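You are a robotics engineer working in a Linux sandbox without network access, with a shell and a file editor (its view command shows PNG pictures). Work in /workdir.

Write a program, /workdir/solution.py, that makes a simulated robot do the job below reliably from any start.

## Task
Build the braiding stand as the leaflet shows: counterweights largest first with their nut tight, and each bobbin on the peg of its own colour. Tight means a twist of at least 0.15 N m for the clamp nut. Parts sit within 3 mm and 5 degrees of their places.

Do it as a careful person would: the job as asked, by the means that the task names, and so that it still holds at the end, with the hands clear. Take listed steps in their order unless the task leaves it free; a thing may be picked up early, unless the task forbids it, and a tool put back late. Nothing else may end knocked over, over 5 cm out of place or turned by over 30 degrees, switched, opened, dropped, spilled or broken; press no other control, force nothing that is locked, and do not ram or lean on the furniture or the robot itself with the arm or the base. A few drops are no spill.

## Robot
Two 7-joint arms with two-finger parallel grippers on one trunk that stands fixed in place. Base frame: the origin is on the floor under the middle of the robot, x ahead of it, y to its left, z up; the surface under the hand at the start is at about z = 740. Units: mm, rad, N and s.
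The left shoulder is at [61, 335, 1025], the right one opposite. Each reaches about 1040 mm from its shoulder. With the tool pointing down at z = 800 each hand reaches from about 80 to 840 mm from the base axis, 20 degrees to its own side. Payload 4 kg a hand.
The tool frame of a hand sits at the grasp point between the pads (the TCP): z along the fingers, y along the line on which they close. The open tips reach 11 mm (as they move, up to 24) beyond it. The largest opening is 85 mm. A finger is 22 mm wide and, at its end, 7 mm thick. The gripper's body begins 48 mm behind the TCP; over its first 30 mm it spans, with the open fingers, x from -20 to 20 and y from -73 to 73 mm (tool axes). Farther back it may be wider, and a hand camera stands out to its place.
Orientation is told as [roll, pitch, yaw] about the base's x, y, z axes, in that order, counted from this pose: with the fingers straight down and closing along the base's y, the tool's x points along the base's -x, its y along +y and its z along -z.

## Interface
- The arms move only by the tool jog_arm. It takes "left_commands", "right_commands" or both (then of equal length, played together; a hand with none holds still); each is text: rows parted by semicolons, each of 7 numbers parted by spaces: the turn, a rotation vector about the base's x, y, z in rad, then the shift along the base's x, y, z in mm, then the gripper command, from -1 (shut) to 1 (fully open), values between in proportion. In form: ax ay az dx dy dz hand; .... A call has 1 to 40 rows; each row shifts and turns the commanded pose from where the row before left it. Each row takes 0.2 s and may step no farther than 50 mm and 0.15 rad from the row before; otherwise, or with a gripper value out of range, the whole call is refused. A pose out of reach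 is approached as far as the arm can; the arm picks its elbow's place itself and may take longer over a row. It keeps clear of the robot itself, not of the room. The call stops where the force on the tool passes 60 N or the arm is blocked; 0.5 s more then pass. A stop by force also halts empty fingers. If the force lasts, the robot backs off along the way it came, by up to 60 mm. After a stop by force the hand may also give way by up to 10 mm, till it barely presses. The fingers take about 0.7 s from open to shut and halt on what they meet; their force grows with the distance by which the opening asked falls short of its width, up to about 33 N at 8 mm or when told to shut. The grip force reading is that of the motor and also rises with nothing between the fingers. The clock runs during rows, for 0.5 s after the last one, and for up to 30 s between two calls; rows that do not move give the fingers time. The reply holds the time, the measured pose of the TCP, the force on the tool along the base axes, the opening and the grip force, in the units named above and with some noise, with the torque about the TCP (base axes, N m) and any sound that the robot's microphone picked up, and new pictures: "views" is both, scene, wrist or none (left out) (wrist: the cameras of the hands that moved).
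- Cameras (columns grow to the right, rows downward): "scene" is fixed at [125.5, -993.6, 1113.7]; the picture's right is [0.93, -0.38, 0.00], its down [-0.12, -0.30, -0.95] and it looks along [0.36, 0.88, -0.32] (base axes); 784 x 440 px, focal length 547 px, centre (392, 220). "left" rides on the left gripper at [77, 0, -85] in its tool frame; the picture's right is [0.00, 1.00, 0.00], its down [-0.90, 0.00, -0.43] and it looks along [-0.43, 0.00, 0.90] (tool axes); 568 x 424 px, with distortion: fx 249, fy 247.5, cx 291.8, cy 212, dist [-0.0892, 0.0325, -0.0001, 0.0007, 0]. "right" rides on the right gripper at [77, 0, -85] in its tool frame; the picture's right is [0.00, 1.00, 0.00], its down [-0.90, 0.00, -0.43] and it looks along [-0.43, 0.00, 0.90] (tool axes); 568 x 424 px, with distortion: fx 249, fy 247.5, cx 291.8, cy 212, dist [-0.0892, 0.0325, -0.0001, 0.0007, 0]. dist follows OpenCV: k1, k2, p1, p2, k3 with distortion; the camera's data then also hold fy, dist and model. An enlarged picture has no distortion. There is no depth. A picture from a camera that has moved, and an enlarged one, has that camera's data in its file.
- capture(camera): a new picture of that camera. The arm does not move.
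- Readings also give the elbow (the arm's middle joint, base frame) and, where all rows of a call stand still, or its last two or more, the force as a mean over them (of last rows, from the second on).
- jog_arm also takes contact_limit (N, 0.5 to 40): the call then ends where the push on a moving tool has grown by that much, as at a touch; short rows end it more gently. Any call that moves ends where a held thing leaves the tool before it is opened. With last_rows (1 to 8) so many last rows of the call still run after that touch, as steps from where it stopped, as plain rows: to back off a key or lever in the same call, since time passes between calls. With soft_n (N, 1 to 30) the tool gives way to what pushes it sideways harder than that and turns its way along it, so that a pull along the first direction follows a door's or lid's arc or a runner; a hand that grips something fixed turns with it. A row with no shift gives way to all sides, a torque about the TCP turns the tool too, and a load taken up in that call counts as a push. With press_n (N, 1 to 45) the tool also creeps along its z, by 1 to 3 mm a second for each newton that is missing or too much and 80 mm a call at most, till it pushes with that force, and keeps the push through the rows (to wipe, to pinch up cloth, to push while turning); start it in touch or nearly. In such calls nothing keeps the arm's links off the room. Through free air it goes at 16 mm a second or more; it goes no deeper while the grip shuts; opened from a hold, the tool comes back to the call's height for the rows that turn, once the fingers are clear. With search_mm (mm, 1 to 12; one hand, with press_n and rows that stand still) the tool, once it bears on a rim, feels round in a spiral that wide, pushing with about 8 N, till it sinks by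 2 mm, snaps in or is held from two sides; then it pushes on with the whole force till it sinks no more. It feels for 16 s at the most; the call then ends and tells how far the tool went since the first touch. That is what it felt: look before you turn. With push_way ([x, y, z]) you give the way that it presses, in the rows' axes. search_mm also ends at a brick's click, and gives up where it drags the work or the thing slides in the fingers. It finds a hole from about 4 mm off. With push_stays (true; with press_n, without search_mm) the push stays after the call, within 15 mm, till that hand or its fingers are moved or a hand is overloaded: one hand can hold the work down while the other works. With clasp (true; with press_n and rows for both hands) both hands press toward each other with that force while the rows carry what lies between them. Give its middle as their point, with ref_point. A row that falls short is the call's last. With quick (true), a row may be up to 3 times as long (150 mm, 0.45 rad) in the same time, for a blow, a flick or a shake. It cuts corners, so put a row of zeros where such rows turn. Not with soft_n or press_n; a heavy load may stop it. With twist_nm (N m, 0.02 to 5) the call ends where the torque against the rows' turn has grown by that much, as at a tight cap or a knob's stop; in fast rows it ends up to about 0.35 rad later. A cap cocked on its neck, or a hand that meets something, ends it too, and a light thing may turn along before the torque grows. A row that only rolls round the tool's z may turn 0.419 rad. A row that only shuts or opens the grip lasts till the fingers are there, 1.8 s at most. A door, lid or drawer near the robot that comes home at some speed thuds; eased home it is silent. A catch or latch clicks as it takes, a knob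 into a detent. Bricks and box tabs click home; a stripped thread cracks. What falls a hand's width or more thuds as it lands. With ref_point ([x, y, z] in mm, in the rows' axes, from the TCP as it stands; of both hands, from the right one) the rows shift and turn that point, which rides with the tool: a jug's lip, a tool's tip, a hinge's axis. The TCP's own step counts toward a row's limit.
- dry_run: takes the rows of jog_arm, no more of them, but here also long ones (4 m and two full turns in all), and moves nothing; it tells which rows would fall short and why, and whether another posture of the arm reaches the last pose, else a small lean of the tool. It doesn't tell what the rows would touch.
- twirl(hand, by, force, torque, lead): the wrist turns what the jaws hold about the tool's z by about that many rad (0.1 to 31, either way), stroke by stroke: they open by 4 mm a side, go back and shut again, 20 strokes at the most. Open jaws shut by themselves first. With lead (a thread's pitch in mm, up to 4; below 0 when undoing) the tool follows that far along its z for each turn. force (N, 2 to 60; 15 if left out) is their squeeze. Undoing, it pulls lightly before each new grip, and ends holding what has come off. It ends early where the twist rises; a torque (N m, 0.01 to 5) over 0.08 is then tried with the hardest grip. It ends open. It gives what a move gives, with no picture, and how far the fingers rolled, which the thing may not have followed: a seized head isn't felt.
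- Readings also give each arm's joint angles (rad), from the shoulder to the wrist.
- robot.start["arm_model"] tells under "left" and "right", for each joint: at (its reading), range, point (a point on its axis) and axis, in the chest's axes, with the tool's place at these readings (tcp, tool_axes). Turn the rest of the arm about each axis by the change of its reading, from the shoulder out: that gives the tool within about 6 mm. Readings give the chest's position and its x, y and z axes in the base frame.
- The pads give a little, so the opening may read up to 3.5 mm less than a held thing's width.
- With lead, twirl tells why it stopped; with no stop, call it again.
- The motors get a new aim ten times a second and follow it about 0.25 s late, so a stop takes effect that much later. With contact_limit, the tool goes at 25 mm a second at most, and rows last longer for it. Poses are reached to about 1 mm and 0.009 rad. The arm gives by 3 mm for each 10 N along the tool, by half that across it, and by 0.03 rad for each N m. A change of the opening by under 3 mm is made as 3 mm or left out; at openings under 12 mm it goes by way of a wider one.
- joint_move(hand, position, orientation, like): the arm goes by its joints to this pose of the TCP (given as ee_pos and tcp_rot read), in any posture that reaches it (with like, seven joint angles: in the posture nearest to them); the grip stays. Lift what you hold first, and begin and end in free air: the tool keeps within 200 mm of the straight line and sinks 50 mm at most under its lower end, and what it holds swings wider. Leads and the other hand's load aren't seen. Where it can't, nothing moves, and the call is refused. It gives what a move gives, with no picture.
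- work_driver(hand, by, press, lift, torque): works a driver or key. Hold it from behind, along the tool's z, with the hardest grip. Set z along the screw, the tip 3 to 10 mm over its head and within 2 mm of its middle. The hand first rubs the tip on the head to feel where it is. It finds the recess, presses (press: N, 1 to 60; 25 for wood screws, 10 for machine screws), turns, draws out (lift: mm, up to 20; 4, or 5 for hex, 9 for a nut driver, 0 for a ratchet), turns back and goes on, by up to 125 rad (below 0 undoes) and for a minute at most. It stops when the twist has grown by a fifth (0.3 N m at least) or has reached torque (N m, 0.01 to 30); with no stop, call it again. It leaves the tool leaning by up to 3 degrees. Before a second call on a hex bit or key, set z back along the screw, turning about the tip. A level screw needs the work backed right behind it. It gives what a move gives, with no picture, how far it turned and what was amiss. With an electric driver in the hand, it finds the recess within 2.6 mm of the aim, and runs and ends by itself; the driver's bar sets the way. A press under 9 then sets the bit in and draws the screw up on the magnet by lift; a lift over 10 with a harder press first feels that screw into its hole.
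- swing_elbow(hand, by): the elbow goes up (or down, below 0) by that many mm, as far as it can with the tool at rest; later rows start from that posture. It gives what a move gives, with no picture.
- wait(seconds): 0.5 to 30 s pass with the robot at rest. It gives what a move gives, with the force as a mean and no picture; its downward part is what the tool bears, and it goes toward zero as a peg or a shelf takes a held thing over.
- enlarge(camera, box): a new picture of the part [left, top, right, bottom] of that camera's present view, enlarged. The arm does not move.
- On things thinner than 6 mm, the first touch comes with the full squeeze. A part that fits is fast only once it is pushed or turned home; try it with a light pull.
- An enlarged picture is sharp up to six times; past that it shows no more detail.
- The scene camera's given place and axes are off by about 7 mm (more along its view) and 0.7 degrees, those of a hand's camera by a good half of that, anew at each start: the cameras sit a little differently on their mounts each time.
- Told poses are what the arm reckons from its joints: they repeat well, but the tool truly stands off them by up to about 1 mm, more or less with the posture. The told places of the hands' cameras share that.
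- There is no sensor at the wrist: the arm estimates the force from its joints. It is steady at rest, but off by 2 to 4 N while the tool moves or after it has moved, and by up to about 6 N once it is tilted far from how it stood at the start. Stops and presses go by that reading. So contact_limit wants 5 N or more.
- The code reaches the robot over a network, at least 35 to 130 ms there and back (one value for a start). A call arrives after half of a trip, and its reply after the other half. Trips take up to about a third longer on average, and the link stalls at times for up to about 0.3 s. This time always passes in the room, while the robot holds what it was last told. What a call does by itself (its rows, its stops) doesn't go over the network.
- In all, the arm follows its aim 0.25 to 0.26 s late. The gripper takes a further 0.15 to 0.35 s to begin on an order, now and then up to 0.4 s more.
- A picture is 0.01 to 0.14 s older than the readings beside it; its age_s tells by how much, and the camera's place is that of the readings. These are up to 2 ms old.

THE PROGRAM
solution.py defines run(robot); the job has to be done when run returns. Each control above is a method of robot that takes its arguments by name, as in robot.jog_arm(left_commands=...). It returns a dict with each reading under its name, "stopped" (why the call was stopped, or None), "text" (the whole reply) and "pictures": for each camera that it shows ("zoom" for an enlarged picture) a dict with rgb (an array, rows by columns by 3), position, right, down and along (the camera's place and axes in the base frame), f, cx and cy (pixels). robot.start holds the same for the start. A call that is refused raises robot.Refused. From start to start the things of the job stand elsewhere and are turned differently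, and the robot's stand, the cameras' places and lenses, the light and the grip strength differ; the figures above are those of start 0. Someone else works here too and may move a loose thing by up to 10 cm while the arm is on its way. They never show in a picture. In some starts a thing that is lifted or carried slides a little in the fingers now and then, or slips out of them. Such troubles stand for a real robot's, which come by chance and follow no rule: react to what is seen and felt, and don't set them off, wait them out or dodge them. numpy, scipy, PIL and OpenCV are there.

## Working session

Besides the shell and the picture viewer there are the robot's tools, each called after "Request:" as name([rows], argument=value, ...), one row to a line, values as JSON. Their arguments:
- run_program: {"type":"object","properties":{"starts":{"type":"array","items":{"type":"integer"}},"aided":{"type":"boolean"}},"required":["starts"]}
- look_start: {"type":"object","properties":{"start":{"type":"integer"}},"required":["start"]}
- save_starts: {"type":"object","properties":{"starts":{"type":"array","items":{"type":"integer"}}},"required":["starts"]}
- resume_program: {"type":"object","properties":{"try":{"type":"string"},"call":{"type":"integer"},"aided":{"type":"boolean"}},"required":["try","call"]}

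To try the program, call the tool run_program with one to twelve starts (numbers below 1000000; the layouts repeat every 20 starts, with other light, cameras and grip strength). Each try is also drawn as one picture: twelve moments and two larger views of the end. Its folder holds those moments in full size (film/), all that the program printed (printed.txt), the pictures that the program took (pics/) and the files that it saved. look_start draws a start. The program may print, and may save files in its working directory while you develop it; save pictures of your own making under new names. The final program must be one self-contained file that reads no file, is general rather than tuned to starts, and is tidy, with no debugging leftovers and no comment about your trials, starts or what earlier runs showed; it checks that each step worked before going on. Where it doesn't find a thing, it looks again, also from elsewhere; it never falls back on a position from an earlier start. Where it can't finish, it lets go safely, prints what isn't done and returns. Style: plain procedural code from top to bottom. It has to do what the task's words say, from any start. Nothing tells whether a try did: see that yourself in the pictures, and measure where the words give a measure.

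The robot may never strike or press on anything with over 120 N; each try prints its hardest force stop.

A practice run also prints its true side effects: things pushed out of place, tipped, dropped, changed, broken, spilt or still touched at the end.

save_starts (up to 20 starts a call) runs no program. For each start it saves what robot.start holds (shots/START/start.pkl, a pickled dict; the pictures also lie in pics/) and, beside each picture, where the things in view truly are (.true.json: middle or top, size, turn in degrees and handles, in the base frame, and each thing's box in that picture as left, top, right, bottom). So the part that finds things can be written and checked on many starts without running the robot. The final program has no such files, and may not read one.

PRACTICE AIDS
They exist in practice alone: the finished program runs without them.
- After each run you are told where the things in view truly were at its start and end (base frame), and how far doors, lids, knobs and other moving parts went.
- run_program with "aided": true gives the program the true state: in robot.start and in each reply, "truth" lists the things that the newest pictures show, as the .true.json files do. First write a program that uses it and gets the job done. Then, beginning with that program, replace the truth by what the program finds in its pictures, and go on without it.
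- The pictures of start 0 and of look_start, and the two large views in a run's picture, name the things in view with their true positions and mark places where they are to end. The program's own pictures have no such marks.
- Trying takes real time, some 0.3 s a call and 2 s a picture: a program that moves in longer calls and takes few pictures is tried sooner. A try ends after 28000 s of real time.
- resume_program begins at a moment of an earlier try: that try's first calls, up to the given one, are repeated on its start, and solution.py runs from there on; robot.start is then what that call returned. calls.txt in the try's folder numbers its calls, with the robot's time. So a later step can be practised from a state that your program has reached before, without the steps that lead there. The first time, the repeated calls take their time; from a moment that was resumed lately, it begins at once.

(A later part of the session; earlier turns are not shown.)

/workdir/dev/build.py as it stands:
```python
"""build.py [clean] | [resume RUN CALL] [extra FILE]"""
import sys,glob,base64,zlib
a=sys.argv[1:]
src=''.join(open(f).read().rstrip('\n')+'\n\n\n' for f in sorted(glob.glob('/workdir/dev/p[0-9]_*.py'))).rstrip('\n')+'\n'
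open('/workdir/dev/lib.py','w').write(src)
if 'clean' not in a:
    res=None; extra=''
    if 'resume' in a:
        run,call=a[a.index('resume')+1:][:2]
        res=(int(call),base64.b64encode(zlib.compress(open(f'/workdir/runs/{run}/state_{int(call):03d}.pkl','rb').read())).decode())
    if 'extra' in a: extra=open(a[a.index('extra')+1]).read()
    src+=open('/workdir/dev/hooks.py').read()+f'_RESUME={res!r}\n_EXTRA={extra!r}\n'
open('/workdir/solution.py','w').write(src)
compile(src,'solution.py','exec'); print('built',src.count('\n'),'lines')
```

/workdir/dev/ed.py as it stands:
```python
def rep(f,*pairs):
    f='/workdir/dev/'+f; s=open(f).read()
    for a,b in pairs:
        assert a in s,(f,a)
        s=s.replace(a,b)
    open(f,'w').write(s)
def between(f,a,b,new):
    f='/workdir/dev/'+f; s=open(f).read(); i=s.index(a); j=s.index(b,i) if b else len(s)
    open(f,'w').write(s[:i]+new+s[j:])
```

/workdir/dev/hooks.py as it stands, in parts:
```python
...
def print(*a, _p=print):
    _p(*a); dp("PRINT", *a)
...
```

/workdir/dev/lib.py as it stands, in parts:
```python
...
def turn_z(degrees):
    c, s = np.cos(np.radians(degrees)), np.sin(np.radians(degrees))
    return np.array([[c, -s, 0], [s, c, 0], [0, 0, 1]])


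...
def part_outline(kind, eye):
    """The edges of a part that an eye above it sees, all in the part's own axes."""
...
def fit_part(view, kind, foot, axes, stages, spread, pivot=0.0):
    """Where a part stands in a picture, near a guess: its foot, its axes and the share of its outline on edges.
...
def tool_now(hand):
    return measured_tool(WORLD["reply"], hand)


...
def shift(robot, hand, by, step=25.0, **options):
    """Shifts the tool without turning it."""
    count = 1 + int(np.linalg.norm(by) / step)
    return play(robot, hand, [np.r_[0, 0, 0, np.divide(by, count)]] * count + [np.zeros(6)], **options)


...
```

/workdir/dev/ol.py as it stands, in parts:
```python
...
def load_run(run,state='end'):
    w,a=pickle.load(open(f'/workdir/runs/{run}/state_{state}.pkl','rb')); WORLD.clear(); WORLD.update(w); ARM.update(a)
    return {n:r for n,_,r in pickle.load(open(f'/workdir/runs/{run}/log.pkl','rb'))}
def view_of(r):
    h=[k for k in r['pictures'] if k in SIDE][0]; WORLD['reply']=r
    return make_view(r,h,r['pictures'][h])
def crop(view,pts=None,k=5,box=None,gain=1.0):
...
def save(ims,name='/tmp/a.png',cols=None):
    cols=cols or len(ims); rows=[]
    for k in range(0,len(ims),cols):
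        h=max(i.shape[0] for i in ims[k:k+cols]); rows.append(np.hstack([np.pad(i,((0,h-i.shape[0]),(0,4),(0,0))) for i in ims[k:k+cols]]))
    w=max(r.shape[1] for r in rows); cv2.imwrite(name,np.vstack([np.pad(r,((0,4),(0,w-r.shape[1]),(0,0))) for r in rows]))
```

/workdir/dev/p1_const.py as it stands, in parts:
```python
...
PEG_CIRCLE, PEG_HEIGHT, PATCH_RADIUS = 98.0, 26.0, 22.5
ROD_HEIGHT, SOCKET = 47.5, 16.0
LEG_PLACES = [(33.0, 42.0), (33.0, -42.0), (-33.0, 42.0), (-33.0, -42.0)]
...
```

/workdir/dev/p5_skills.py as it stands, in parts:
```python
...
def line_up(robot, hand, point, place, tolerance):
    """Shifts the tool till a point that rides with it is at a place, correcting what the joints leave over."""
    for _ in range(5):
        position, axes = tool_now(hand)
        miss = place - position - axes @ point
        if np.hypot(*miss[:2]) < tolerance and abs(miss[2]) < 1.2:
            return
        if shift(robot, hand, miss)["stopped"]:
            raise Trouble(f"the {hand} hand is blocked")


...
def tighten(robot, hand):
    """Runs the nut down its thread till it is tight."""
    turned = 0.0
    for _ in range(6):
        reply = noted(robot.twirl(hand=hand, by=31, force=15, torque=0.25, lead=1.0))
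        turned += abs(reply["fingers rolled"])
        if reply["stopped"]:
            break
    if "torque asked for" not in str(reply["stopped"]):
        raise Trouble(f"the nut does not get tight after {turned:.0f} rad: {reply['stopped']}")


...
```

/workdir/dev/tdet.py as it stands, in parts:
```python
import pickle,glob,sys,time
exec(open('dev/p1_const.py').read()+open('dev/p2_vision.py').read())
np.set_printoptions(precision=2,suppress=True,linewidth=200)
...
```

Request:
resume_program(try="015_start5", call=341)

```text
start 5: the program ran to its end; ended at 922 s after 19 calls; force stops 0; side effects: none; picture: runs/017_start5/film.png
truly, at the start (base frame, mm): round stand base middle [483.0, -4.0, 776.0], turned -167.0 degrees; largest counterweight middle [319.0, -274.0, 744.0], turned -121.0 degrees; large counterweight middle [470.0, -287.0, 744.0], turned -58.0 degrees; small counterweight middle [356.0, -421.0, 744.0], turned -175.0 degrees; smallest counterweight middle [385.0, -520.0, 744.0], turned 24.0 degrees; stand leg middle [562.0, -207.0, 835.0], turned -94.0 degrees; stand leg middle [558.0, -260.0, 835.0], turned -94.0 degrees; stand leg middle [554.0, -314.0, 835.0], turned -94.0 degrees; stand leg middle [550.0, -368.0, 835.0], turned -94.0 degrees; leg rail middle [489.0, -474.0, 747.0], turned -137.0 degrees; leg rail middle [348.0, -194.0, 747.0], turned -99.0 degrees; weighted bobbin middle [346.0, 339.0, 759.0], turned -72.0 degrees; weighted bobbin middle [391.0, 504.0, 759.0], turned 146.0 degrees; weighted bobbin middle [403.0, 410.0, 759.0], turned 47.0 degrees; weighted bobbin middle [308.0, 457.0, 759.0], turned -131.0 degrees; weighted bobbin middle [257.0, 184.0, 759.0], turned -178.0 degrees
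truly, at the end (base frame, mm): round stand base middle [483.0, -4.0, 776.0], turned -167.0 degrees; largest counterweight middle [483.0, -3.0, 768.0], turned -119.0 degrees; large counterweight middle [483.0, -3.0, 777.0], turned -54.0 degrees; small counterweight middle [482.0, -4.0, 786.0], turned -172.0 degrees; smallest counterweight middle [482.0, -4.0, 795.0], turned 26.0 degrees; stand leg middle [531.0, -27.0, 840.0], turned -91.0 degrees; stand leg middle [449.0, -45.0, 840.0], turned -91.0 degrees; stand leg middle [517.0, 37.0, 840.0], turned -91.0 degrees; stand leg middle [435.0, 19.0, 840.0], turned -91.0 degrees; leg rail middle [523.0, 6.0, 856.0], turned -168.0 degrees; leg rail middle [441.0, -13.0, 856.0], turned -167.0 degrees; weighted bobbin middle [403.0, -60.0, 783.0], turned 170.0 degrees; weighted bobbin middle [466.0, -100.0, 783.0], turned 138.0 degrees; weighted bobbin middle [539.0, -84.0, 783.0], turned -80.0 degrees; weighted bobbin middle [580.0, -21.0, 783.0], turned -138.0 degrees; weighted bobbin middle [563.0, 53.0, 783.0], turned -135.0 degrees
left: [] calls 360 cpu 3
```

```bash
cd /workdir/runs/017_start5; cut -c1-200 dev.txt | sed 's/ q \[[^]]*\]//' | head -70
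```

```text
[341 t889] ==== STEP top
[341 t889] plan top left 0 [ 0.  49.5 20.9] [514.9 241.1 760.9 205.    0. ] [443.4 -33.8 940.9 127.5   0. ] cost 11  cpu 0.9
[341 t889] route 3 [862.  862.  825.9] cpu 0.0
[343 t889]     jog_arm l 11  [514.5 241.8 825.6] F [ 0.  -0.1  0.2] gap 85.0 
[343 t893] fit top foot [500.  280.7 740. ] d [-3.2  7.3 -0. ] rot [  0.    0.  -85.5] edge 0.97 cpu 0.1
[344 t893]     jog_arm l 2  [520.6 235.3 798.9] F [-0.1  0.4  0.5] gap 74.5 
[345 t894]     jog_arm l 8 {'contact_limit': 10} [520.9 235.6 761.3] F [ 0.6 -0.7  1.2] gap 74.5 
[346 t896]     jog_arm l 1  [520.9 235.9 761.4] F [-1.3  0.8 -0.2] gap 60.9 
[346 t898] fit top foot [500.3 281.  740. ] d [-0.4 -0.1 -0. ] rot [ 0.   0.  -0.1] edge 0.97 cpu 0.1
[346 t898] fit top foot [500.2 281.  739.8] d [ 0.1 -0.1 -0.2] rot [-0.1  0.  -0. ] edge 0.95 cpu 0.0
[347 t898]     jog_arm l 4  [521.1 235.1 791.4] F [-0.6 -0.5 -3.6] gap 60.9 
[347 t900] route 5 [816.4 965.4 965.4 990.4 965.4] cpu 0.2
[349 t900]     jog_arm l 27  [509.4 -45.  964.8] F [-1.6 -0.5 -3.3] gap 60.9 
[349 t906] fit top foot [482.6  -3.1 943.4] d [-0. -0.  0.] rot [-0.1 -0.  -0. ] edge 0.94 cpu 0.1
[349 t906] held True  [0. 0. 0.]
[349 t906] heldcheck top across 0.02 turn [ 0.1 -0.   0. ] edge 0.94/0.95
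[349 t906] base True [482.66, -3.7, 764.02, -77.53] d [0.0, 0.0, 0.0, 0.0]
[350 t906]     jog_arm l 1  [509.8 -45.3 958. ] F [-0.8  0.1 -2.7] gap 60.9 
[351 t907]     jog_arm l 2  [509.8 -44.9 954.3] F [-0.8 -0.4 -2.2] gap 60.9 
[352 t908]     jog_arm l 2  [509.1 -46.2 953.8] F [-0.2  1.1 -2.4] gap 60.9 
[353 t909]     jog_arm l 2  [509.2 -45.2 955.1] F [-0.2 -0.2 -2.7] gap 60.9 
[354 t910]     jog_arm l 2  [510.4 -45.3 953.8] F [-0.6 -0.1 -2. ] gap 60.9 
[355 t911]     jog_arm l 2  [509.3 -45.5 955.5] F [-0.4  0.7 -2.9] gap 60.9 
[356 t912]     jog_arm l 8 {'contact_limit': 7} [509.5 -45.4 939.4] F [-1.1 -0.5 -1.6] gap 60.9 stopped in row 8 (left hand): TOUCH
[356 t915] lowered, left -2.0 foot off [ 0.1  0.  -2. ]
[357 t915]     jog_arm l 1  [509.5 -45.4 939.6] F [-0.6 -0.5 -0.4] gap 71.0 
[358 t916]     jog_arm l 6  [509.2 -44.9 987.9] F [ 0.6  0.  -0.8] gap 71.0 
[358 t918] fit top foot [484.5  -4.2 920. ] d [-1.3  1.4 -0. ] rot [0.5 0.5 0.1] edge 0.57 cpu 0.1
[358 t918] seated top True
[358 t918] route 1 [1085.] cpu 0.0
[360 t918]     jog_arm l 12  [ 490.9  498.3 1086.2] F [-0.8  0.6 -0.9] gap 85.0 
[360 t922] PRINT left: [] calls 360 cpu 3
```

```bash
cd /workdir; python3 - <<'E'
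exec(open('dev/ol.py').read())
log=load_run('017_start5')
v=view_of(log[358])
f,a,e=fit_part(v,'top',np.array([483,-4,918.]),turn_z(-77.5),[([1,1,0,0,0,0],[.5]*6)],[3,3,3,2,2,3]); print(f,e,np.degrees(Rotation.from_matrix(a).as_rotvec()))
im=cv2.imread(sorted(glob.glob('runs/017_start5/film/*'))[-1]); im=cv2.resize(im[90:290,200:420],None,fx=3,fy=3,interpolation=cv2.INTER_CUBIC)
save([crop(v,f+part_outline('top',np.array([0,0,300]))[0]@a.T,k=1,box=(0,0,568,424)),im])
E
```

```text
[482.59  -4.   917.68] 0.9214285714285714 [  0.03  -0.16 -77.43]
```

View /tmp/a.png

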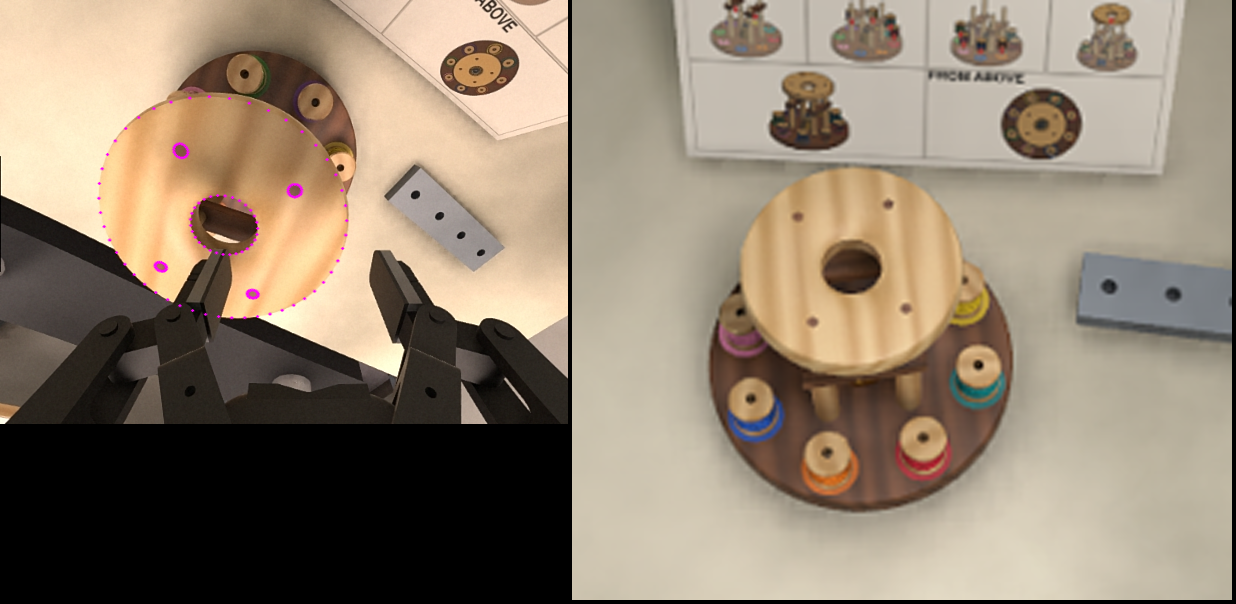

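```bash
cd /workdir; python3 - <<'E'
exec(open('dev/ed.py').read())
rep('p1_const.py',('47.5, 16.0','47.5, 12.0'))
rep('p5_skills.py',('''    for _ in range(5):
        position, axes = tool_now(hand)
        miss''','''    for gain in (1, 0.8, 0.6, 0.6, 0.5):
        position, axes = tool_now(hand)
        miss'''),('shift(robot, hand, miss)','shift(robot, hand, gain * miss)'),
('abs(reply["fingers rolled"])','abs(reply.get("fingers rolled", 0))'))
E
python3 dev/build.py
```

```text
built 1535 lines
```

Request:
run_program(starts=[41,42,43,46,47,48,49,50,51,52,53,56], aided=true)

```text
start 41: the program ran to its end; ended at 1701 s after 783 calls; force stops 0; side effects: none; picture: runs/018_start41/film.png
truly, at the start (base frame, mm): round stand base middle [480.0, -31.0, 776.0], turned -88.0 degrees; largest counterweight middle [376.0, -220.0, 744.0], turned 46.0 degrees; large counterweight middle [440.0, -496.0, 744.0], turned 10.0 degrees; small counterweight middle [409.0, -308.0, 744.0], turned 79.0 degrees; smallest counterweight middle [306.0, -293.0, 744.0], turned 32.0 degrees; stand leg middle [573.0, -215.0, 835.0], turned -90.0 degrees; stand leg middle [574.0, -269.0, 835.0], turned -90.0 degrees; stand leg middle [574.0, -323.0, 835.0], turned -90.0 degrees; stand leg middle [575.0, -377.0, 835.0], turned -90.0 degrees; leg rail middle [567.0, -512.0, 747.0], turned 45.0 degrees; leg rail middle [351.0, -385.0, 747.0], turned 122.0 degrees; weighted bobbin middle [321.0, 147.0, 759.0], turned -56.0 degrees; weighted bobbin middle [301.0, 428.0, 759.0], turned 175.0 degrees; weighted bobbin middle [300.0, 213.0, 759.0], turned -37.0 degrees; weighted bobbin middle [400.0, 482.0, 759.0], turned -108.0 degrees; weighted bobbin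 middle [400.0, 394.0, 759.0], turned 159.0 degrees
truly, at the end (base frame, mm): round stand base middle [479.0, -32.0, 776.0], turned -88.0 degrees; largest counterweight middle [480.0, -32.0, 768.0], turned 48.0 degrees; large counterweight middle [479.0, -31.0, 777.0], turned 12.0 degrees; small counterweight middle [480.0, -31.0, 786.0], turned 82.0 degrees; smallest counterweight middle [480.0, -32.0, 795.0], turned 30.0 degrees; stand leg middle [511.0, 11.0, 840.0], turned -87.0 degrees; stand leg middle [514.0, -72.0, 840.0], turned -78.0 degrees; stand leg middle [445.0, 9.0, 840.0], turned -87.0 degrees; stand leg middle [448.0, -75.0, 840.0], turned -85.0 degrees; leg rail middle [478.0, 11.0, 856.0], turned 92.0 degrees; leg rail middle [481.0, -73.0, 856.0], turned 92.0 degrees; weighted bobbin middle [520.0, -121.0, 783.0], turned -163.0 degrees; weighted bobbin middle [571.0, -65.0, 783.0], turned -163.0 degrees; weighted bobbin middle [568.0, 9.0, 783.0], turned -35.0 degrees; weighted bobbin middle [514.0, 60.0, 783.0], turned -46.0 degrees; weighted bobbin middle [439.0, 58.0, 783.0], turned -54.0 degrees
top: the left arm stopped 9 mm short: None
top: the top is not in sight
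top: the top is not where it seemed to be
top: the top is not where it seemed to be
left: ['top'] calls 783 cpu 332

start 42: the program ran to its end; ended at 1760 s after 879 calls; force stops 0; side effects: none; picture: runs/018_start42/film.png
truly, at the start (base frame, mm): round stand base middle [582.0, -93.0, 776.0], turned -88.0 degrees; largest counterweight middle [459.0, -279.0, 744.0], turned 34.0 degrees; large counterweight middle [553.0, -274.0, 744.0], turned 122.0 degrees; small counterweight middle [448.0, -445.0, 744.0], turned -101.0 degrees; smallest counterweight middle [631.0, -268.0, 744.0], turned 41.0 degrees; stand leg middle [739.0, -273.0, 835.0], turned -92.0 degrees; stand leg middle [737.0, -327.0, 835.0], turned -92.0 degrees; stand leg middle [736.0, -381.0, 835.0], turned -92.0 degrees; stand leg middle [734.0, -435.0, 835.0], turned -92.0 degrees; leg rail middle [528.0, -555.0, 747.0], turned -32.0 degrees; leg rail middle [599.0, -354.0, 747.0], turned -109.0 degrees; weighted bobbin middle [748.0, 11.0, 759.0], turned 174.0 degrees; weighted bobbin middle [494.0, 183.0, 759.0], turned 41.0 degrees; weighted bobbin middle [668.0, 341.0, 759.0], turned 155.0 degrees; weighted bobbin middle [564.0, 100.0, 759.0], turned 66.0 degrees; weighted bobbin middle [555.0, 340.0, 759.0], turned -173.0 degrees
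truly, at the end (base frame, mm): round stand base middle [582.0, -93.0, 776.0], turned -88.0 degrees; largest counterweight middle [581.0, -93.0, 768.0], turned 36.0 degrees; large counterweight middle [581.0, -93.0, 777.0], turned 124.0 degrees; small counterweight middle [582.0, -93.0, 786.0], turned -100.0 degrees; smallest counterweight middle [581.0, -93.0, 795.0], turned 34.0 degrees; stand leg middle [584.0, -21.0, 774.0], turned -75.0 degrees; stand leg middle [613.0, -50.0, 840.0], turned -90.0 degrees; stand leg middle [616.0, -134.0, 840.0], turned -89.0 degrees; stand leg middle [547.0, -53.0, 840.0], turned -90.0 degrees; leg rail middle [528.0, -555.0, 747.0], turned -32.0 degrees; leg rail middle [599.0, -354.0, 747.0], turned -109.0 degrees; weighted bobbin middle [748.0, 11.0, 759.0], turned 174.0 degrees; weighted bobbin middle [494.0, 183.0, 759.0], turned 41.0 degrees; weighted bobbin middle [668.0, 341.0, 759.0], turned 155.0 degrees; weighted bobbin middle [564.0, 100.0, 759.0], turned 66.0 degrees; weighted bobbin middle [555.0, 340.0, 759.0], turned -173.0 degrees
smallest weight: the fingers shut to 0.0 mm on the smallest weight
leg 3: the right arm stopped 12 mm short: None
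leg 4: the leg 4 is not where it seemed to be
leg 4: the leg 4 is not in sight
leg 4: the leg 4 is not in sight
leg 4: the leg 4 is not where it seemed to be
left: ['leg 4', 'rail 1', 'rail 2'] calls 879 cpu 287

start 43: the program ran to its end; ended at 326 s after 169 calls; force stops 0; side effects: none; picture: runs/018_start43/film.png
truly, at the start (base frame, mm): round stand base middle [524.0, -96.0, 776.0], turned -91.0 degrees; largest counterweight middle [541.0, -505.0, 744.0], turned -178.0 degrees; large counterweight middle [351.0, -450.0, 744.0], turned 156.0 degrees; small counterweight middle [409.0, -280.0, 744.0], turned -20.0 degrees; smallest counterweight middle [423.0, -396.0, 744.0], turned 54.0 degrees; stand leg middle [639.0, -290.0, 835.0], turned -72.0 degrees; stand leg middle [656.0, -341.0, 835.0], turned -72.0 degrees; stand leg middle [672.0, -392.0, 835.0], turned -72.0 degrees; stand leg middle [689.0, -444.0, 835.0], turned -72.0 degrees; leg rail middle [422.0, -546.0, 747.0], turned -99.0 degrees; leg rail middle [521.0, -349.0, 747.0], turned 94.0 degrees; weighted bobbin middle [699.0, -13.0, 759.0], turned 4.0 degrees; weighted bobbin middle [370.0, 341.0, 759.0], turned -1.0 degrees; weighted bobbin middle [320.0, 208.0, 759.0], turned -148.0 degrees; weighted bobbin middle [538.0, 183.0, 759.0], turned 33.0 degrees; weighted bobbin middle [452.0, 96.0, 759.0], turned -63.0 degrees
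truly, at the end (base frame, mm): round stand base middle [523.0, -96.0, 776.0], turned -91.0 degrees; largest counterweight middle [523.0, -96.0, 768.0], turned 180.0 degrees; large counterweight middle [523.0, -97.0, 777.0], turned 144.0 degrees; small counterweight middle [409.0, -280.0, 744.0], turned -20.0 degrees; smallest counterweight middle [423.0, -396.0, 744.0], turned 54.0 degrees; stand leg middle [639.0, -290.0, 835.0], turned -72.0 degrees; stand leg middle [656.0, -341.0, 835.0], turned -72.0 degrees; stand leg middle [672.0, -392.0, 835.0], turned -72.0 degrees; stand leg middle [689.0, -444.0, 835.0], turned -72.0 degrees; leg rail middle [422.0, -546.0, 747.0], turned -99.0 degrees; leg rail middle [521.0, -349.0, 747.0], turned 94.0 degrees; weighted bobbin middle [699.0, -13.0, 759.0], turned 4.0 degrees; weighted bobbin middle [370.0, 341.0, 759.0], turned -1.0 degrees; weighted bobbin middle [320.0, 208.0, 759.0], turned -148.0 degrees; weighted bobbin middle [538.0, 183.0, 759.0], turned 33.0 degrees; weighted bobbin middle [452.0, 96.0, 759.0], turned -63.0 degrees
large weight: the large weight has left the fingers
large weight: the large weight has left the fingers
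large weight: the large weight is not in sight
large weight: the large weight is not in sight
left: ['large weight', 'small weight', 'smallest weight'] calls 169 cpu 62

start 46: the program ran to its end; ended at 1181 s after 484 calls; force stops 0; side effects: none; picture: runs/018_start46/film.png
truly, at the start (base frame, mm): round stand base middle [533.0, 70.0, 776.0], turned -93.0 degrees; largest counterweight middle [544.0, -180.0, 744.0], turned 15.0 degrees; large counterweight middle [378.0, -384.0, 744.0], turned 35.0 degrees; small counterweight middle [398.0, -184.0, 744.0], turned 101.0 degrees; smallest counterweight middle [396.0, -111.0, 744.0], turned -91.0 degrees; stand leg middle [647.0, -111.0, 835.0], turned -91.0 degrees; stand leg middle [646.0, -164.0, 835.0], turned -91.0 degrees; stand leg middle [645.0, -218.0, 835.0], turned -91.0 degrees; stand leg middle [643.0, -272.0, 835.0], turned -91.0 degrees; leg rail middle [409.0, -273.0, 747.0], turned 93.0 degrees; leg rail middle [633.0, -354.0, 747.0], turned -74.0 degrees; weighted bobbin middle [502.0, 585.0, 759.0], turned -122.0 degrees; weighted bobbin middle [360.0, 401.0, 759.0], turned -175.0 degrees; weighted bobbin middle [530.0, 471.0, 759.0], turned -59.0 degrees; weighted bobbin middle [340.0, 84.0, 759.0], turned -172.0 degrees; weighted bobbin middle [474.0, 353.0, 759.0], turned 152.0 degrees
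truly, at the end (base frame, mm): round stand base middle [532.0, 72.0, 776.0], turned -93.0 degrees; largest counterweight middle [532.0, 72.0, 768.0], turned 18.0 degrees; large counterweight middle [532.0, 72.0, 777.0], turned 38.0 degrees; small counterweight middle [532.0, 72.0, 786.0], turned 103.0 degrees; smallest counterweight middle [532.0, 72.0, 795.0], turned -89.0 degrees; stand leg middle [562.0, 28.0, 840.0], turned -92.0 degrees; stand leg middle [501.0, 115.0, 840.0], turned -89.0 degrees; stand leg middle [497.0, 31.0, 840.0], turned -89.0 degrees; leg rail middle [529.0, 30.0, 856.0], turned 87.0 degrees; weighted bobbin middle [565.0, -20.0, 783.0], turned -169.0 degrees; weighted bobbin middle [620.0, 30.0, 783.0], turned 132.0 degrees; weighted bobbin middle [574.0, 160.0, 783.0], turned -89.0 degrees; weighted bobbin middle [499.0, 164.0, 783.0], turned -26.0 degrees; weighted bobbin middle [444.0, 114.0, 783.0], turned 40.0 degrees; weighted bobbin middle [439.0, 38.0, 783.0], turned -31.0 degrees; weighted bobbin middle [490.0, -17.0, 783.0], turned -58.0 degrees
leg 1: the leg has left the fingers
purple bobbin: the bobbin has left the fingers
purple bobbin: the purple bobbin sits askew in the fingers
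teal bobbin: the teal bobbin stops 27.3 mm above its seat
left: [] calls 484 cpu 177

start 47: the program ran to its end; ended at 1011 s after 436 calls; force stops 1, the hardest at 68 N; side effects: none; picture: runs/018_start47/film.png
truly, at the start (base frame, mm): round stand base middle [496.0, -86.0, 776.0], turned -90.0 degrees; largest counterweight middle [484.0, -447.0, 744.0], turned 146.0 degrees; large counterweight middle [318.0, -425.0, 744.0], turned -11.0 degrees; small counterweight middle [327.0, -236.0, 744.0], turned 46.0 degrees; smallest counterweight middle [331.0, -334.0, 744.0], turned -96.0 degrees; stand leg middle [635.0, -299.0, 835.0], turned -94.0 degrees; stand leg middle [631.0, -353.0, 835.0], turned -94.0 degrees; stand leg middle [627.0, -407.0, 835.0], turned -94.0 degrees; stand leg middle [624.0, -460.0, 835.0], turned -94.0 degrees; leg rail middle [478.0, -543.0, 747.0], turned 51.0 degrees; leg rail middle [437.0, -301.0, 747.0], turned 66.0 degrees; weighted bobbin middle [354.0, 123.0, 759.0], turned 134.0 degrees; weighted bobbin middle [323.0, 35.0, 759.0], turned -87.0 degrees; weighted bobbin middle [326.0, 191.0, 759.0], turned 141.0 degrees; weighted bobbin middle [381.0, 293.0, 759.0], turned 3.0 degrees; weighted bobbin middle [388.0, 371.0, 759.0], turned -154.0 degrees
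truly, at the end (base frame, mm): round stand base middle [483.0, -101.0, 776.0], turned -81.0 degrees; largest counterweight middle [484.0, -101.0, 768.0], turned 154.0 degrees; large counterweight middle [483.0, -100.0, 777.0], turned -2.0 degrees; small counterweight middle [484.0, -100.0, 786.0], turned 56.0 degrees; smallest counterweight middle [484.0, -100.0, 795.0], turned -88.0 degrees; stand leg middle [510.0, -54.0, 840.0], turned -93.0 degrees; stand leg middle [522.0, -140.0, 840.0], turned -97.0 degrees; stand leg middle [444.0, -64.0, 840.0], turned -86.0 degrees; stand leg middle [459.0, -162.0, 845.0], turned -92.0 degrees; leg rail middle [490.0, -153.0, 862.0], turned 111.0 degrees; leg rail middle [477.0, -59.0, 856.0], turned 98.0 degrees; weighted bobbin middle [534.0, -185.0, 783.0], turned 97.0 degrees; weighted bobbin middle [578.0, -124.0, 783.0], turned -89.0 degrees; weighted bobbin middle [567.0, -50.0, 783.0], turned -146.0 degrees; weighted bobbin middle [507.0, -6.0, 783.0], turned 52.0 degrees; weighted bobbin middle [388.0, 371.0, 759.0], turned -154.0 degrees
orange bobbin: the left arm stopped 57 mm short: stopped in row 6 (left hand): the force on the tool passed its limit at 68 N (the readings are from after the stop); the commanded pose is now the measured one
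orange bobbin: the orange bobbin is not in sight
orange bobbin: the orange bobbin is not in sight
orange bobbin: the orange bobbin is not in sight
left: ['orange bobbin', 'blue bobbin', 'pink bobbin'] calls 436 cpu 155

start 48: the program ran to its end; ended at 971 s after 384 calls; force stops 0; side effects: none; picture: runs/018_start48/film.png
truly, at the start (base frame, mm): round stand base middle [540.0, -85.0, 776.0], turned -90.0 degrees; largest counterweight middle [522.0, -485.0, 744.0], turned -5.0 degrees; large counterweight middle [566.0, -400.0, 744.0], turned -106.0 degrees; small counterweight middle [409.0, -525.0, 744.0], turned 57.0 degrees; smallest counterweight middle [740.0, -295.0, 744.0], turned -131.0 degrees; stand leg middle [660.0, -299.0, 835.0], turned -91.0 degrees; stand leg middle [659.0, -353.0, 835.0], turned -91.0 degrees; stand leg middle [657.0, -407.0, 835.0], turned -91.0 degrees; stand leg middle [656.0, -461.0, 835.0], turned -91.0 degrees; leg rail middle [415.0, -284.0, 747.0], turned -96.0 degrees; leg rail middle [400.0, -391.0, 747.0], turned -112.0 degrees; weighted bobbin middle [471.0, 81.0, 759.0], turned 176.0 degrees; weighted bobbin middle [461.0, 151.0, 759.0], turned 167.0 degrees; weighted bobbin middle [435.0, 310.0, 759.0], turned -155.0 degrees; weighted bobbin middle [516.0, 353.0, 759.0], turned 58.0 degrees; weighted bobbin middle [398.0, 204.0, 759.0], turned -58.0 degrees
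truly, at the end (base frame, mm): round stand base middle [540.0, -85.0, 776.0], turned -90.0 degrees; largest counterweight middle [539.0, -85.0, 768.0], turned -6.0 degrees; large counterweight middle [540.0, -85.0, 777.0], turned -106.0 degrees; small counterweight middle [539.0, -85.0, 786.0], turned 54.0 degrees; smallest counterweight middle [539.0, -85.0, 795.0], turned -131.0 degrees; stand leg middle [573.0, -43.0, 840.0], turned -86.0 degrees; stand leg middle [572.0, -127.0, 840.0], turned -91.0 degrees; stand leg middle [506.0, -43.0, 840.0], turned -91.0 degrees; stand leg middle [506.0, -127.0, 840.0], turned -91.0 degrees; leg rail middle [539.0, -127.0, 856.0], turned -90.0 degrees; weighted bobbin middle [577.0, -175.0, 783.0], turned 126.0 degrees; weighted bobbin middle [630.0, -122.0, 783.0], turned -178.0 degrees; weighted bobbin middle [630.0, -48.0, 783.0], turned 174.0 degrees; weighted bobbin middle [577.0, 5.0, 783.0], turned 119.0 degrees; weighted bobbin middle [502.0, 6.0, 783.0], turned 91.0 degrees; weighted bobbin middle [449.0, -47.0, 783.0], turned -8.0 degrees
small weight: the small weight has left the fingers
green bobbin: the green bobbin sits askew in the fingers
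left: [] calls 384 cpu 136

start 49: the program ran to its end; ended at 923 s after 341 calls; force stops 0; side effects: none; picture: runs/018_start49/film.png
truly, at the start (base frame, mm): round stand base middle [506.0, 82.0, 776.0], turned -89.0 degrees; largest counterweight middle [639.0, -333.0, 744.0], turned -117.0 degrees; large counterweight middle [441.0, -335.0, 744.0], turned 40.0 degrees; small counterweight middle [519.0, -369.0, 744.0], turned 111.0 degrees; smallest counterweight middle [462.0, -106.0, 744.0], turned -24.0 degrees; stand leg middle [621.0, -91.0, 835.0], turned -82.0 degrees; stand leg middle [628.0, -145.0, 835.0], turned -82.0 degrees; stand leg middle [636.0, -198.0, 835.0], turned -82.0 degrees; stand leg middle [643.0, -252.0, 835.0], turned -82.0 degrees; leg rail middle [478.0, -252.0, 747.0], turned -70.0 degrees; leg rail middle [314.0, 15.0, 747.0], turned -164.0 degrees; weighted bobbin middle [429.0, 356.0, 759.0], turned 90.0 degrees; weighted bobbin middle [366.0, 259.0, 759.0], turned 146.0 degrees; weighted bobbin middle [430.0, 531.0, 759.0], turned 19.0 degrees; weighted bobbin middle [347.0, 521.0, 759.0], turned -146.0 degrees; weighted bobbin middle [607.0, 572.0, 759.0], turned 49.0 degrees
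truly, at the end (base frame, mm): round stand base middle [506.0, 82.0, 776.0], turned -89.0 degrees; largest counterweight middle [506.0, 82.0, 768.0], turned -116.0 degrees; large counterweight middle [506.0, 82.0, 777.0], turned 42.0 degrees; small counterweight middle [507.0, 82.0, 786.0], turned 112.0 degrees; smallest counterweight middle [506.0, 82.0, 795.0], turned -23.0 degrees; stand leg middle [540.0, 41.0, 840.0], turned -81.0 degrees; stand leg middle [472.0, 123.0, 840.0], turned -81.0 degrees; stand leg middle [474.0, 39.0, 840.0], turned -82.0 degrees; leg rail middle [506.0, 124.0, 856.0], turned -89.0 degrees; leg rail middle [507.0, 39.0, 856.0], turned -89.0 degrees; weighted bobbin middle [545.0, -8.0, 783.0], turned 47.0 degrees; weighted bobbin middle [597.0, 46.0, 783.0], turned 121.0 degrees; weighted bobbin middle [542.0, 173.0, 783.0], turned -85.0 degrees; weighted bobbin middle [467.0, 172.0, 783.0], turned -125.0 degrees; weighted bobbin middle [415.0, 118.0, 783.0], turned 8.0 degrees; weighted bobbin middle [416.0, 43.0, 783.0], turned 39.0 degrees
left: [] calls 341 cpu 129

start 50: the program ran to its end; ended at 899 s after 359 calls; force stops 0; side effects: ms leg on the floor; ms leg on the floor; ms leg on the floor; picture: runs/018_start50/film.png
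truly, at the start (base frame, mm): round stand base middle [679.0, -16.0, 776.0], turned -84.0 degrees; largest counterweight middle [557.0, -537.0, 744.0], turned -52.0 degrees; large counterweight middle [467.0, -189.0, 744.0], turned -155.0 degrees; small counterweight middle [570.0, -437.0, 744.0], turned -39.0 degrees; smallest counterweight middle [512.0, -355.0, 744.0], turned -129.0 degrees; stand leg middle [712.0, -272.0, 835.0], turned -92.0 degrees; stand leg middle [710.0, -326.0, 835.0], turned -92.0 degrees; stand leg middle [708.0, -380.0, 835.0], turned -92.0 degrees; stand leg middle [707.0, -434.0, 835.0], turned -92.0 degrees; leg rail middle [586.0, -339.0, 747.0], turned -4.0 degrees; leg rail middle [639.0, -226.0, 747.0], turned -6.0 degrees; weighted bobbin middle [500.0, 297.0, 759.0], turned -121.0 degrees; weighted bobbin middle [525.0, 234.0, 759.0], turned -110.0 degrees; weighted bobbin middle [479.0, 128.0, 759.0], turned -35.0 degrees; weighted bobbin middle [566.0, 294.0, 759.0], turned -87.0 degrees; weighted bobbin middle [687.0, 442.0, 759.0], turned -77.0 degrees
truly, at the end (base frame, mm): round stand base middle [678.0, -17.0, 776.0], turned -84.0 degrees; largest counterweight middle [678.0, -16.0, 768.0], turned -51.0 degrees; large counterweight middle [679.0, -17.0, 777.0], turned -154.0 degrees; small counterweight middle [678.0, -17.0, 786.0], turned -38.0 degrees; stand leg middle [707.0, 29.0, 840.0], turned -51.0 degrees; stand leg middle [331.0, -140.0, 10.0], turned 142.0 degrees; stand leg middle [-636.0, -381.0, 10.0], turned 20.0 degrees; stand leg middle [453.0, 79.0, 10.0], turned 123.0 degrees; leg rail middle [586.0, -339.0, 747.0], turned -4.0 degrees; leg rail middle [639.0, -226.0, 747.0], turned -6.0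 degrees; weighted bobbin middle [500.0, 297.0, 759.0], turned -121.0 degrees; weighted bobbin middle [525.0, 234.0, 759.0], turned -110.0 degrees; weighted bobbin middle [479.0, 128.0, 759.0], turned -35.0 degrees; weighted bobbin middle [566.0, 294.0, 759.0], turned -87.0 degrees; weighted bobbin middle [687.0, 442.0, 759.0], turned -77.0 degrees; weighted bobbin middle [501.0, 455.0, 759.0], turned 75.0 degrees
leg 1: the right arm stopped 14 mm short: None
leg 1: the leg 1 sits askew in the fingers
leg 1: the leg 1 stops 16.3 mm above its seat
leg 1: the leg 1 sits askew in the fingers
left: ['leg 1', 'leg 2', 'leg 3'] calls 359 cpu 50

start 51: the program ran to its end; ended at 1359 s after 495 calls; force stops 5, the hardest at 71 N; side effects: none; picture: runs/018_start51/film.png
truly, at the start (base frame, mm): round stand base middle [479.0, -57.0, 776.0], turned -82.0 degrees; largest counterweight middle [256.0, -68.0, 744.0], turned -2.0 degrees; large counterweight middle [271.0, -158.0, 744.0], turned -65.0 degrees; small counterweight middle [378.0, -288.0, 744.0], turned 35.0 degrees; smallest counterweight middle [253.0, -338.0, 744.0], turned 51.0 degrees; stand leg middle [596.0, -292.0, 835.0], turned -111.0 degrees; stand leg middle [576.0, -342.0, 835.0], turned -111.0 degrees; stand leg middle [556.0, -392.0, 835.0], turned -111.0 degrees; stand leg middle [536.0, -443.0, 835.0], turned -111.0 degrees; leg rail middle [316.0, -536.0, 747.0], turned -73.0 degrees; leg rail middle [373.0, -379.0, 747.0], turned 118.0 degrees; weighted bobbin middle [492.0, 272.0, 759.0], turned 16.0 degrees; weighted bobbin middle [482.0, 133.0, 759.0], turned -138.0 degrees; weighted bobbin middle [295.0, 76.0, 759.0], turned 160.0 degrees; weighted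 bobbin middle [413.0, 435.0, 759.0], turned -32.0 degrees; weighted bobbin middle [288.0, 438.0, 759.0], turned 139.0 degrees
truly, at the end (base frame, mm): round stand base middle [472.0, -94.0, 776.0], turned -66.0 degrees; largest counterweight middle [472.0, -94.0, 768.0], turned 11.0 degrees; large counterweight middle [472.0, -94.0, 777.0], turned -51.0 degrees; small counterweight middle [472.0, -94.0, 786.0], turned 49.0 degrees; smallest counterweight middle [472.0, -94.0, 795.0], turned 74.0 degrees; stand leg middle [485.0, -42.0, 840.0], turned -99.0 degrees; stand leg middle [524.0, -122.0, 841.0], turned -107.0 degrees; stand leg middle [425.0, -69.0, 840.0], turned -100.0 degrees; stand leg middle [472.0, -161.0, 846.0], turned -103.0 degrees; leg rail middle [455.0, -56.0, 856.0], turned -67.0 degrees; leg rail middle [500.0, -143.0, 861.0], turned 129.0 degrees; weighted bobbin middle [522.0, -152.0, 783.0], turned -52.0 degrees; weighted bobbin middle [570.0, -92.0, 783.0], turned -113.0 degrees; weighted bobbin middle [539.0, -23.0, 783.0], turned 170.0 degrees; weighted bobbin middle [469.0, 4.0, 783.0], turned 52.0 degrees; weighted bobbin middle [288.0, 438.0, 759.0], turned 139.0 degrees
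red bobbin: the left arm stopped 56 mm short: stopped in row 34 (left hand): the force on the tool passed its limit at 68 N (the readings are from after the stop); the commanded pose is now the measured one
red bobbin: the red bobbin stops 18.8 mm above its seat
orange bobbin: the left arm stopped 56 mm short: stopped in row 38 (left hand): the force on the tool passed its limit at 70 N (the readings are from after the stop); the commanded pose is now the measured one
orange bobbin: the left arm stopped 54 mm short: stopped in row 24 (left hand): the force on the tool passed its limit at 71 N (the readings are from after the stop); the commanded pose is now the measured one
orange bobbin: the left arm stopped 56 mm short: stopped in row 23 (left hand): the force on the tool passed its limit at 70 N (the readings are from after the stop); the commanded pose is now the measured one
orange bobbin: the left arm stopped 56 mm short: stopped in row 24 (left hand): the force on the tool passed its limit at 67 N (the readings are from after the stop); the commanded pose is now the measured one
left: ['orange bobbin', 'blue bobbin', 'pink bobbin'] calls 495 cpu 154

start 52: the program ran to its end; ended at 856 s after 301 calls; force stops 4, the hardest at 71 N; side effects: none; picture: runs/018_start52/film.png
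truly, at the start (base frame, mm): round stand base middle [438.0, -40.0, 776.0], turned -92.0 degrees; largest counterweight middle [468.0, -264.0, 744.0], turned -89.0 degrees; large counterweight middle [315.0, -293.0, 744.0], turned 48.0 degrees; small counterweight middle [306.0, -421.0, 744.0], turned -84.0 degrees; smallest counterweight middle [482.0, -331.0, 744.0], turned 150.0 degrees; stand leg middle [555.0, -215.0, 835.0], turned -87.0 degrees; stand leg middle [558.0, -269.0, 835.0], turned -87.0 degrees; stand leg middle [561.0, -323.0, 835.0], turned -87.0 degrees; stand leg middle [564.0, -377.0, 835.0], turned -87.0 degrees; leg rail middle [442.0, -510.0, 747.0], turned -98.0 degrees; leg rail middle [584.0, -473.0, 747.0], turned 163.0 degrees; weighted bobbin middle [326.0, 210.0, 759.0], turned -14.0 degrees; weighted bobbin middle [371.0, 303.0, 759.0], turned 158.0 degrees; weighted bobbin middle [578.0, 409.0, 759.0], turned -170.0 degrees; weighted bobbin middle [331.0, 377.0, 759.0], turned 39.0 degrees; weighted bobbin middle [264.0, 157.0, 759.0], turned -29.0 degrees
truly, at the end (base frame, mm): round stand base middle [444.0, -67.0, 776.0], turned -94.0 degrees; largest counterweight middle [444.0, -67.0, 768.0], turned -94.0 degrees; large counterweight middle [444.0, -66.0, 777.0], turned 44.0 degrees; small counterweight middle [444.0, -67.0, 786.0], turned -92.0 degrees; smallest counterweight middle [444.0, -67.0, 795.0], turned 148.0 degrees; stand leg middle [474.0, -111.0, 840.0], turned -81.0 degrees; stand leg middle [414.0, -23.0, 840.0], turned -85.0 degrees; stand leg middle [408.0, -107.0, 840.0], turned -83.0 degrees; stand leg middle [480.0, -27.0, 840.0], turned -90.0 degrees; leg rail middle [447.0, -25.0, 856.0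], turned -94.0 degrees; leg rail middle [441.0, -109.0, 856.0], turned 85.0 degrees; weighted bobbin middle [382.0, 162.0, 759.0], turned -43.0 degrees; weighted bobbin middle [532.0, -110.0, 783.0], turned 175.0 degrees; weighted bobbin middle [537.0, -35.0, 783.0], turned 142.0 degrees; weighted bobbin middle [487.0, 21.0, 783.0], turned 76.0 degrees; weighted bobbin middle [264.0, 157.0, 759.0], turned -29.0 degrees
red bobbin: the left arm stopped 57 mm short: stopped in row 35 (left hand): the force on the tool passed its limit at 66 N (the readings are from after the stop); the commanded pose is now the measured one
red bobbin: the left arm stopped 58 mm short: stopped in row 32 (left hand): the force on the tool passed its limit at 71 N (the readings are from after the stop); the commanded pose is now the measured one
red bobbin: the left arm stopped 56 mm short: stopped in row 31 (left hand): the force on the tool passed its limit at 68 N (the readings are from after the stop); the commanded pose is now the measured one
red bobbin: the left arm stopped 57 mm short: stopped in row 31 (left hand): the force on the tool passed its limit at 69 N (the readings are from after the stop); the commanded pose is now the measured one
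left: ['red bobbin', 'orange bobbin', 'blue bobbin'] calls 301 cpu 128

start 53: the program ran to its end; ended at 939 s after 339 calls; force stops 0; side effects: none; picture: runs/018_start53/film.png
truly, at the start (base frame, mm): round stand base middle [545.0, 51.0, 776.0], turned -92.0 degrees; largest counterweight middle [492.0, -126.0, 744.0], turned 17.0 degrees; large counterweight middle [411.0, -142.0, 744.0], turned -123.0 degrees; small counterweight middle [354.0, -61.0, 744.0], turned 18.0 degrees; smallest counterweight middle [777.0, -276.0, 744.0], turned 14.0 degrees; stand leg middle [650.0, -154.0, 835.0], turned -90.0 degrees; stand leg middle [650.0, -208.0, 835.0], turned -90.0 degrees; stand leg middle [650.0, -262.0, 835.0], turned -90.0 degrees; stand leg middle [650.0, -316.0, 835.0], turned -90.0 degrees; leg rail middle [372.0, -249.0, 747.0], turned -9.0 degrees; leg rail middle [475.0, -368.0, 747.0], turned 81.0 degrees; weighted bobbin middle [735.0, 104.0, 759.0], turned -10.0 degrees; weighted bobbin middle [349.0, 118.0, 759.0], turned 51.0 degrees; weighted bobbin middle [416.0, 566.0, 759.0], turned 132.0 degrees; weighted bobbin middle [494.0, 424.0, 759.0], turned -38.0 degrees; weighted bobbin middle [428.0, 412.0, 759.0], turned -167.0 degrees
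truly, at the end (base frame, mm): round stand base middle [545.0, 51.0, 776.0], turned -92.0 degrees; largest counterweight middle [545.0, 51.0, 768.0], turned 16.0 degrees; large counterweight middle [545.0, 51.0, 777.0], turned -122.0 degrees; small counterweight middle [545.0, 51.0, 786.0], turned 17.0 degrees; smallest counterweight middle [545.0, 51.0, 795.0], turned 11.0 degrees; stand leg middle [577.0, 8.0, 840.0], turned -92.0 degrees; stand leg middle [514.0, 94.0, 840.0], turned -92.0 degrees; stand leg middle [511.0, 10.0, 840.0], turned -92.0 degrees; leg rail middle [543.0, 9.0, 856.0], turned -92.0 degrees; weighted bobbin middle [580.0, -41.0, 783.0], turned 163.0 degrees; weighted bobbin middle [635.0, 11.0, 783.0], turned 130.0 degrees; weighted bobbin middle [637.0, 86.0, 783.0], turned 15.0 degrees; weighted bobbin middle [586.0, 141.0, 783.0], turned 21.0 degrees; weighted bobbin middle [511.0, 143.0, 783.0], turned -5.0 degrees; weighted bobbin middle [456.0, 91.0, 783.0], turned -70.0 degrees; weighted bobbin middle [453.0, 16.0, 783.0], turned -17.0 degrees
left: [] calls 339 cpu 127

start 56: the program ran to its end; ended at 387 s after 202 calls; force stops 0; side effects: none; picture: runs/018_start56/film.png
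truly, at the start (base frame, mm): round stand base middle [615.0, 85.0, 776.0], turned -178.0 degrees; largest counterweight middle [544.0, -272.0, 744.0], turned 18.0 degrees; large counterweight middle [409.0, -116.0, 744.0], turned 110.0 degrees; small counterweight middle [617.0, -342.0, 744.0], turned -99.0 degrees; smallest counterweight middle [601.0, -94.0, 744.0], turned -106.0 degrees; stand leg middle [743.0, -139.0, 835.0], turned -107.0 degrees; stand leg middle [728.0, -191.0, 835.0], turned -107.0 degrees; stand leg middle [712.0, -242.0, 835.0], turned -107.0 degrees; stand leg middle [697.0, -294.0, 835.0], turned -107.0 degrees; leg rail middle [453.0, -304.0, 747.0], turned -30.0 degrees; leg rail middle [531.0, -157.0, 747.0], turned 9.0 degrees; weighted bobbin middle [770.0, 291.0, 759.0], turned 105.0 degrees; weighted bobbin middle [450.0, 130.0, 759.0], turned -92.0 degrees; weighted bobbin middle [387.0, 316.0, 759.0], turned 119.0 degrees; weighted bobbin middle [437.0, 456.0, 759.0], turned 44.0 degrees; weighted bobbin middle [548.0, 551.0, 759.0], turned -92.0 degrees
truly, at the end (base frame, mm): round stand base middle [615.0, 85.0, 776.0], turned -178.0 degrees; largest counterweight middle [615.0, 86.0, 768.0], turned 15.0 degrees; large counterweight middle [615.0, 86.0, 777.0], turned 115.0 degrees; small counterweight middle [617.0, -342.0, 744.0], turned -99.0 degrees; smallest counterweight middle [601.0, -94.0, 744.0], turned -106.0 degrees; stand leg middle [743.0, -139.0, 835.0], turned -107.0 degrees; stand leg middle [728.0, -191.0, 835.0], turned -107.0 degrees; stand leg middle [712.0, -242.0, 835.0], turned -107.0 degrees; stand leg middle [697.0, -294.0, 835.0], turned -107.0 degrees; leg rail middle [453.0, -304.0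, 747.0], turned -30.0 degrees; leg rail middle [531.0, -157.0, 747.0], turned 9.0 degrees; weighted bobbin middle [770.0, 291.0, 759.0], turned 105.0 degrees; weighted bobbin middle [450.0, 130.0, 759.0], turned -92.0 degrees; weighted bobbin middle [387.0, 316.0, 759.0], turned 119.0 degrees; weighted bobbin middle [437.0, 456.0, 759.0], turned 44.0 degrees; weighted bobbin middle [548.0, 551.0, 759.0], turned -92.0 degrees
large weight: the right arm stopped 9 mm short: None
large weight: the large weight is not in sight
large weight: the large weight is not in sight
large weight: the large weight is not in sight
left: ['large weight', 'small weight', 'smallest weight'] calls 202 cpu 75
```

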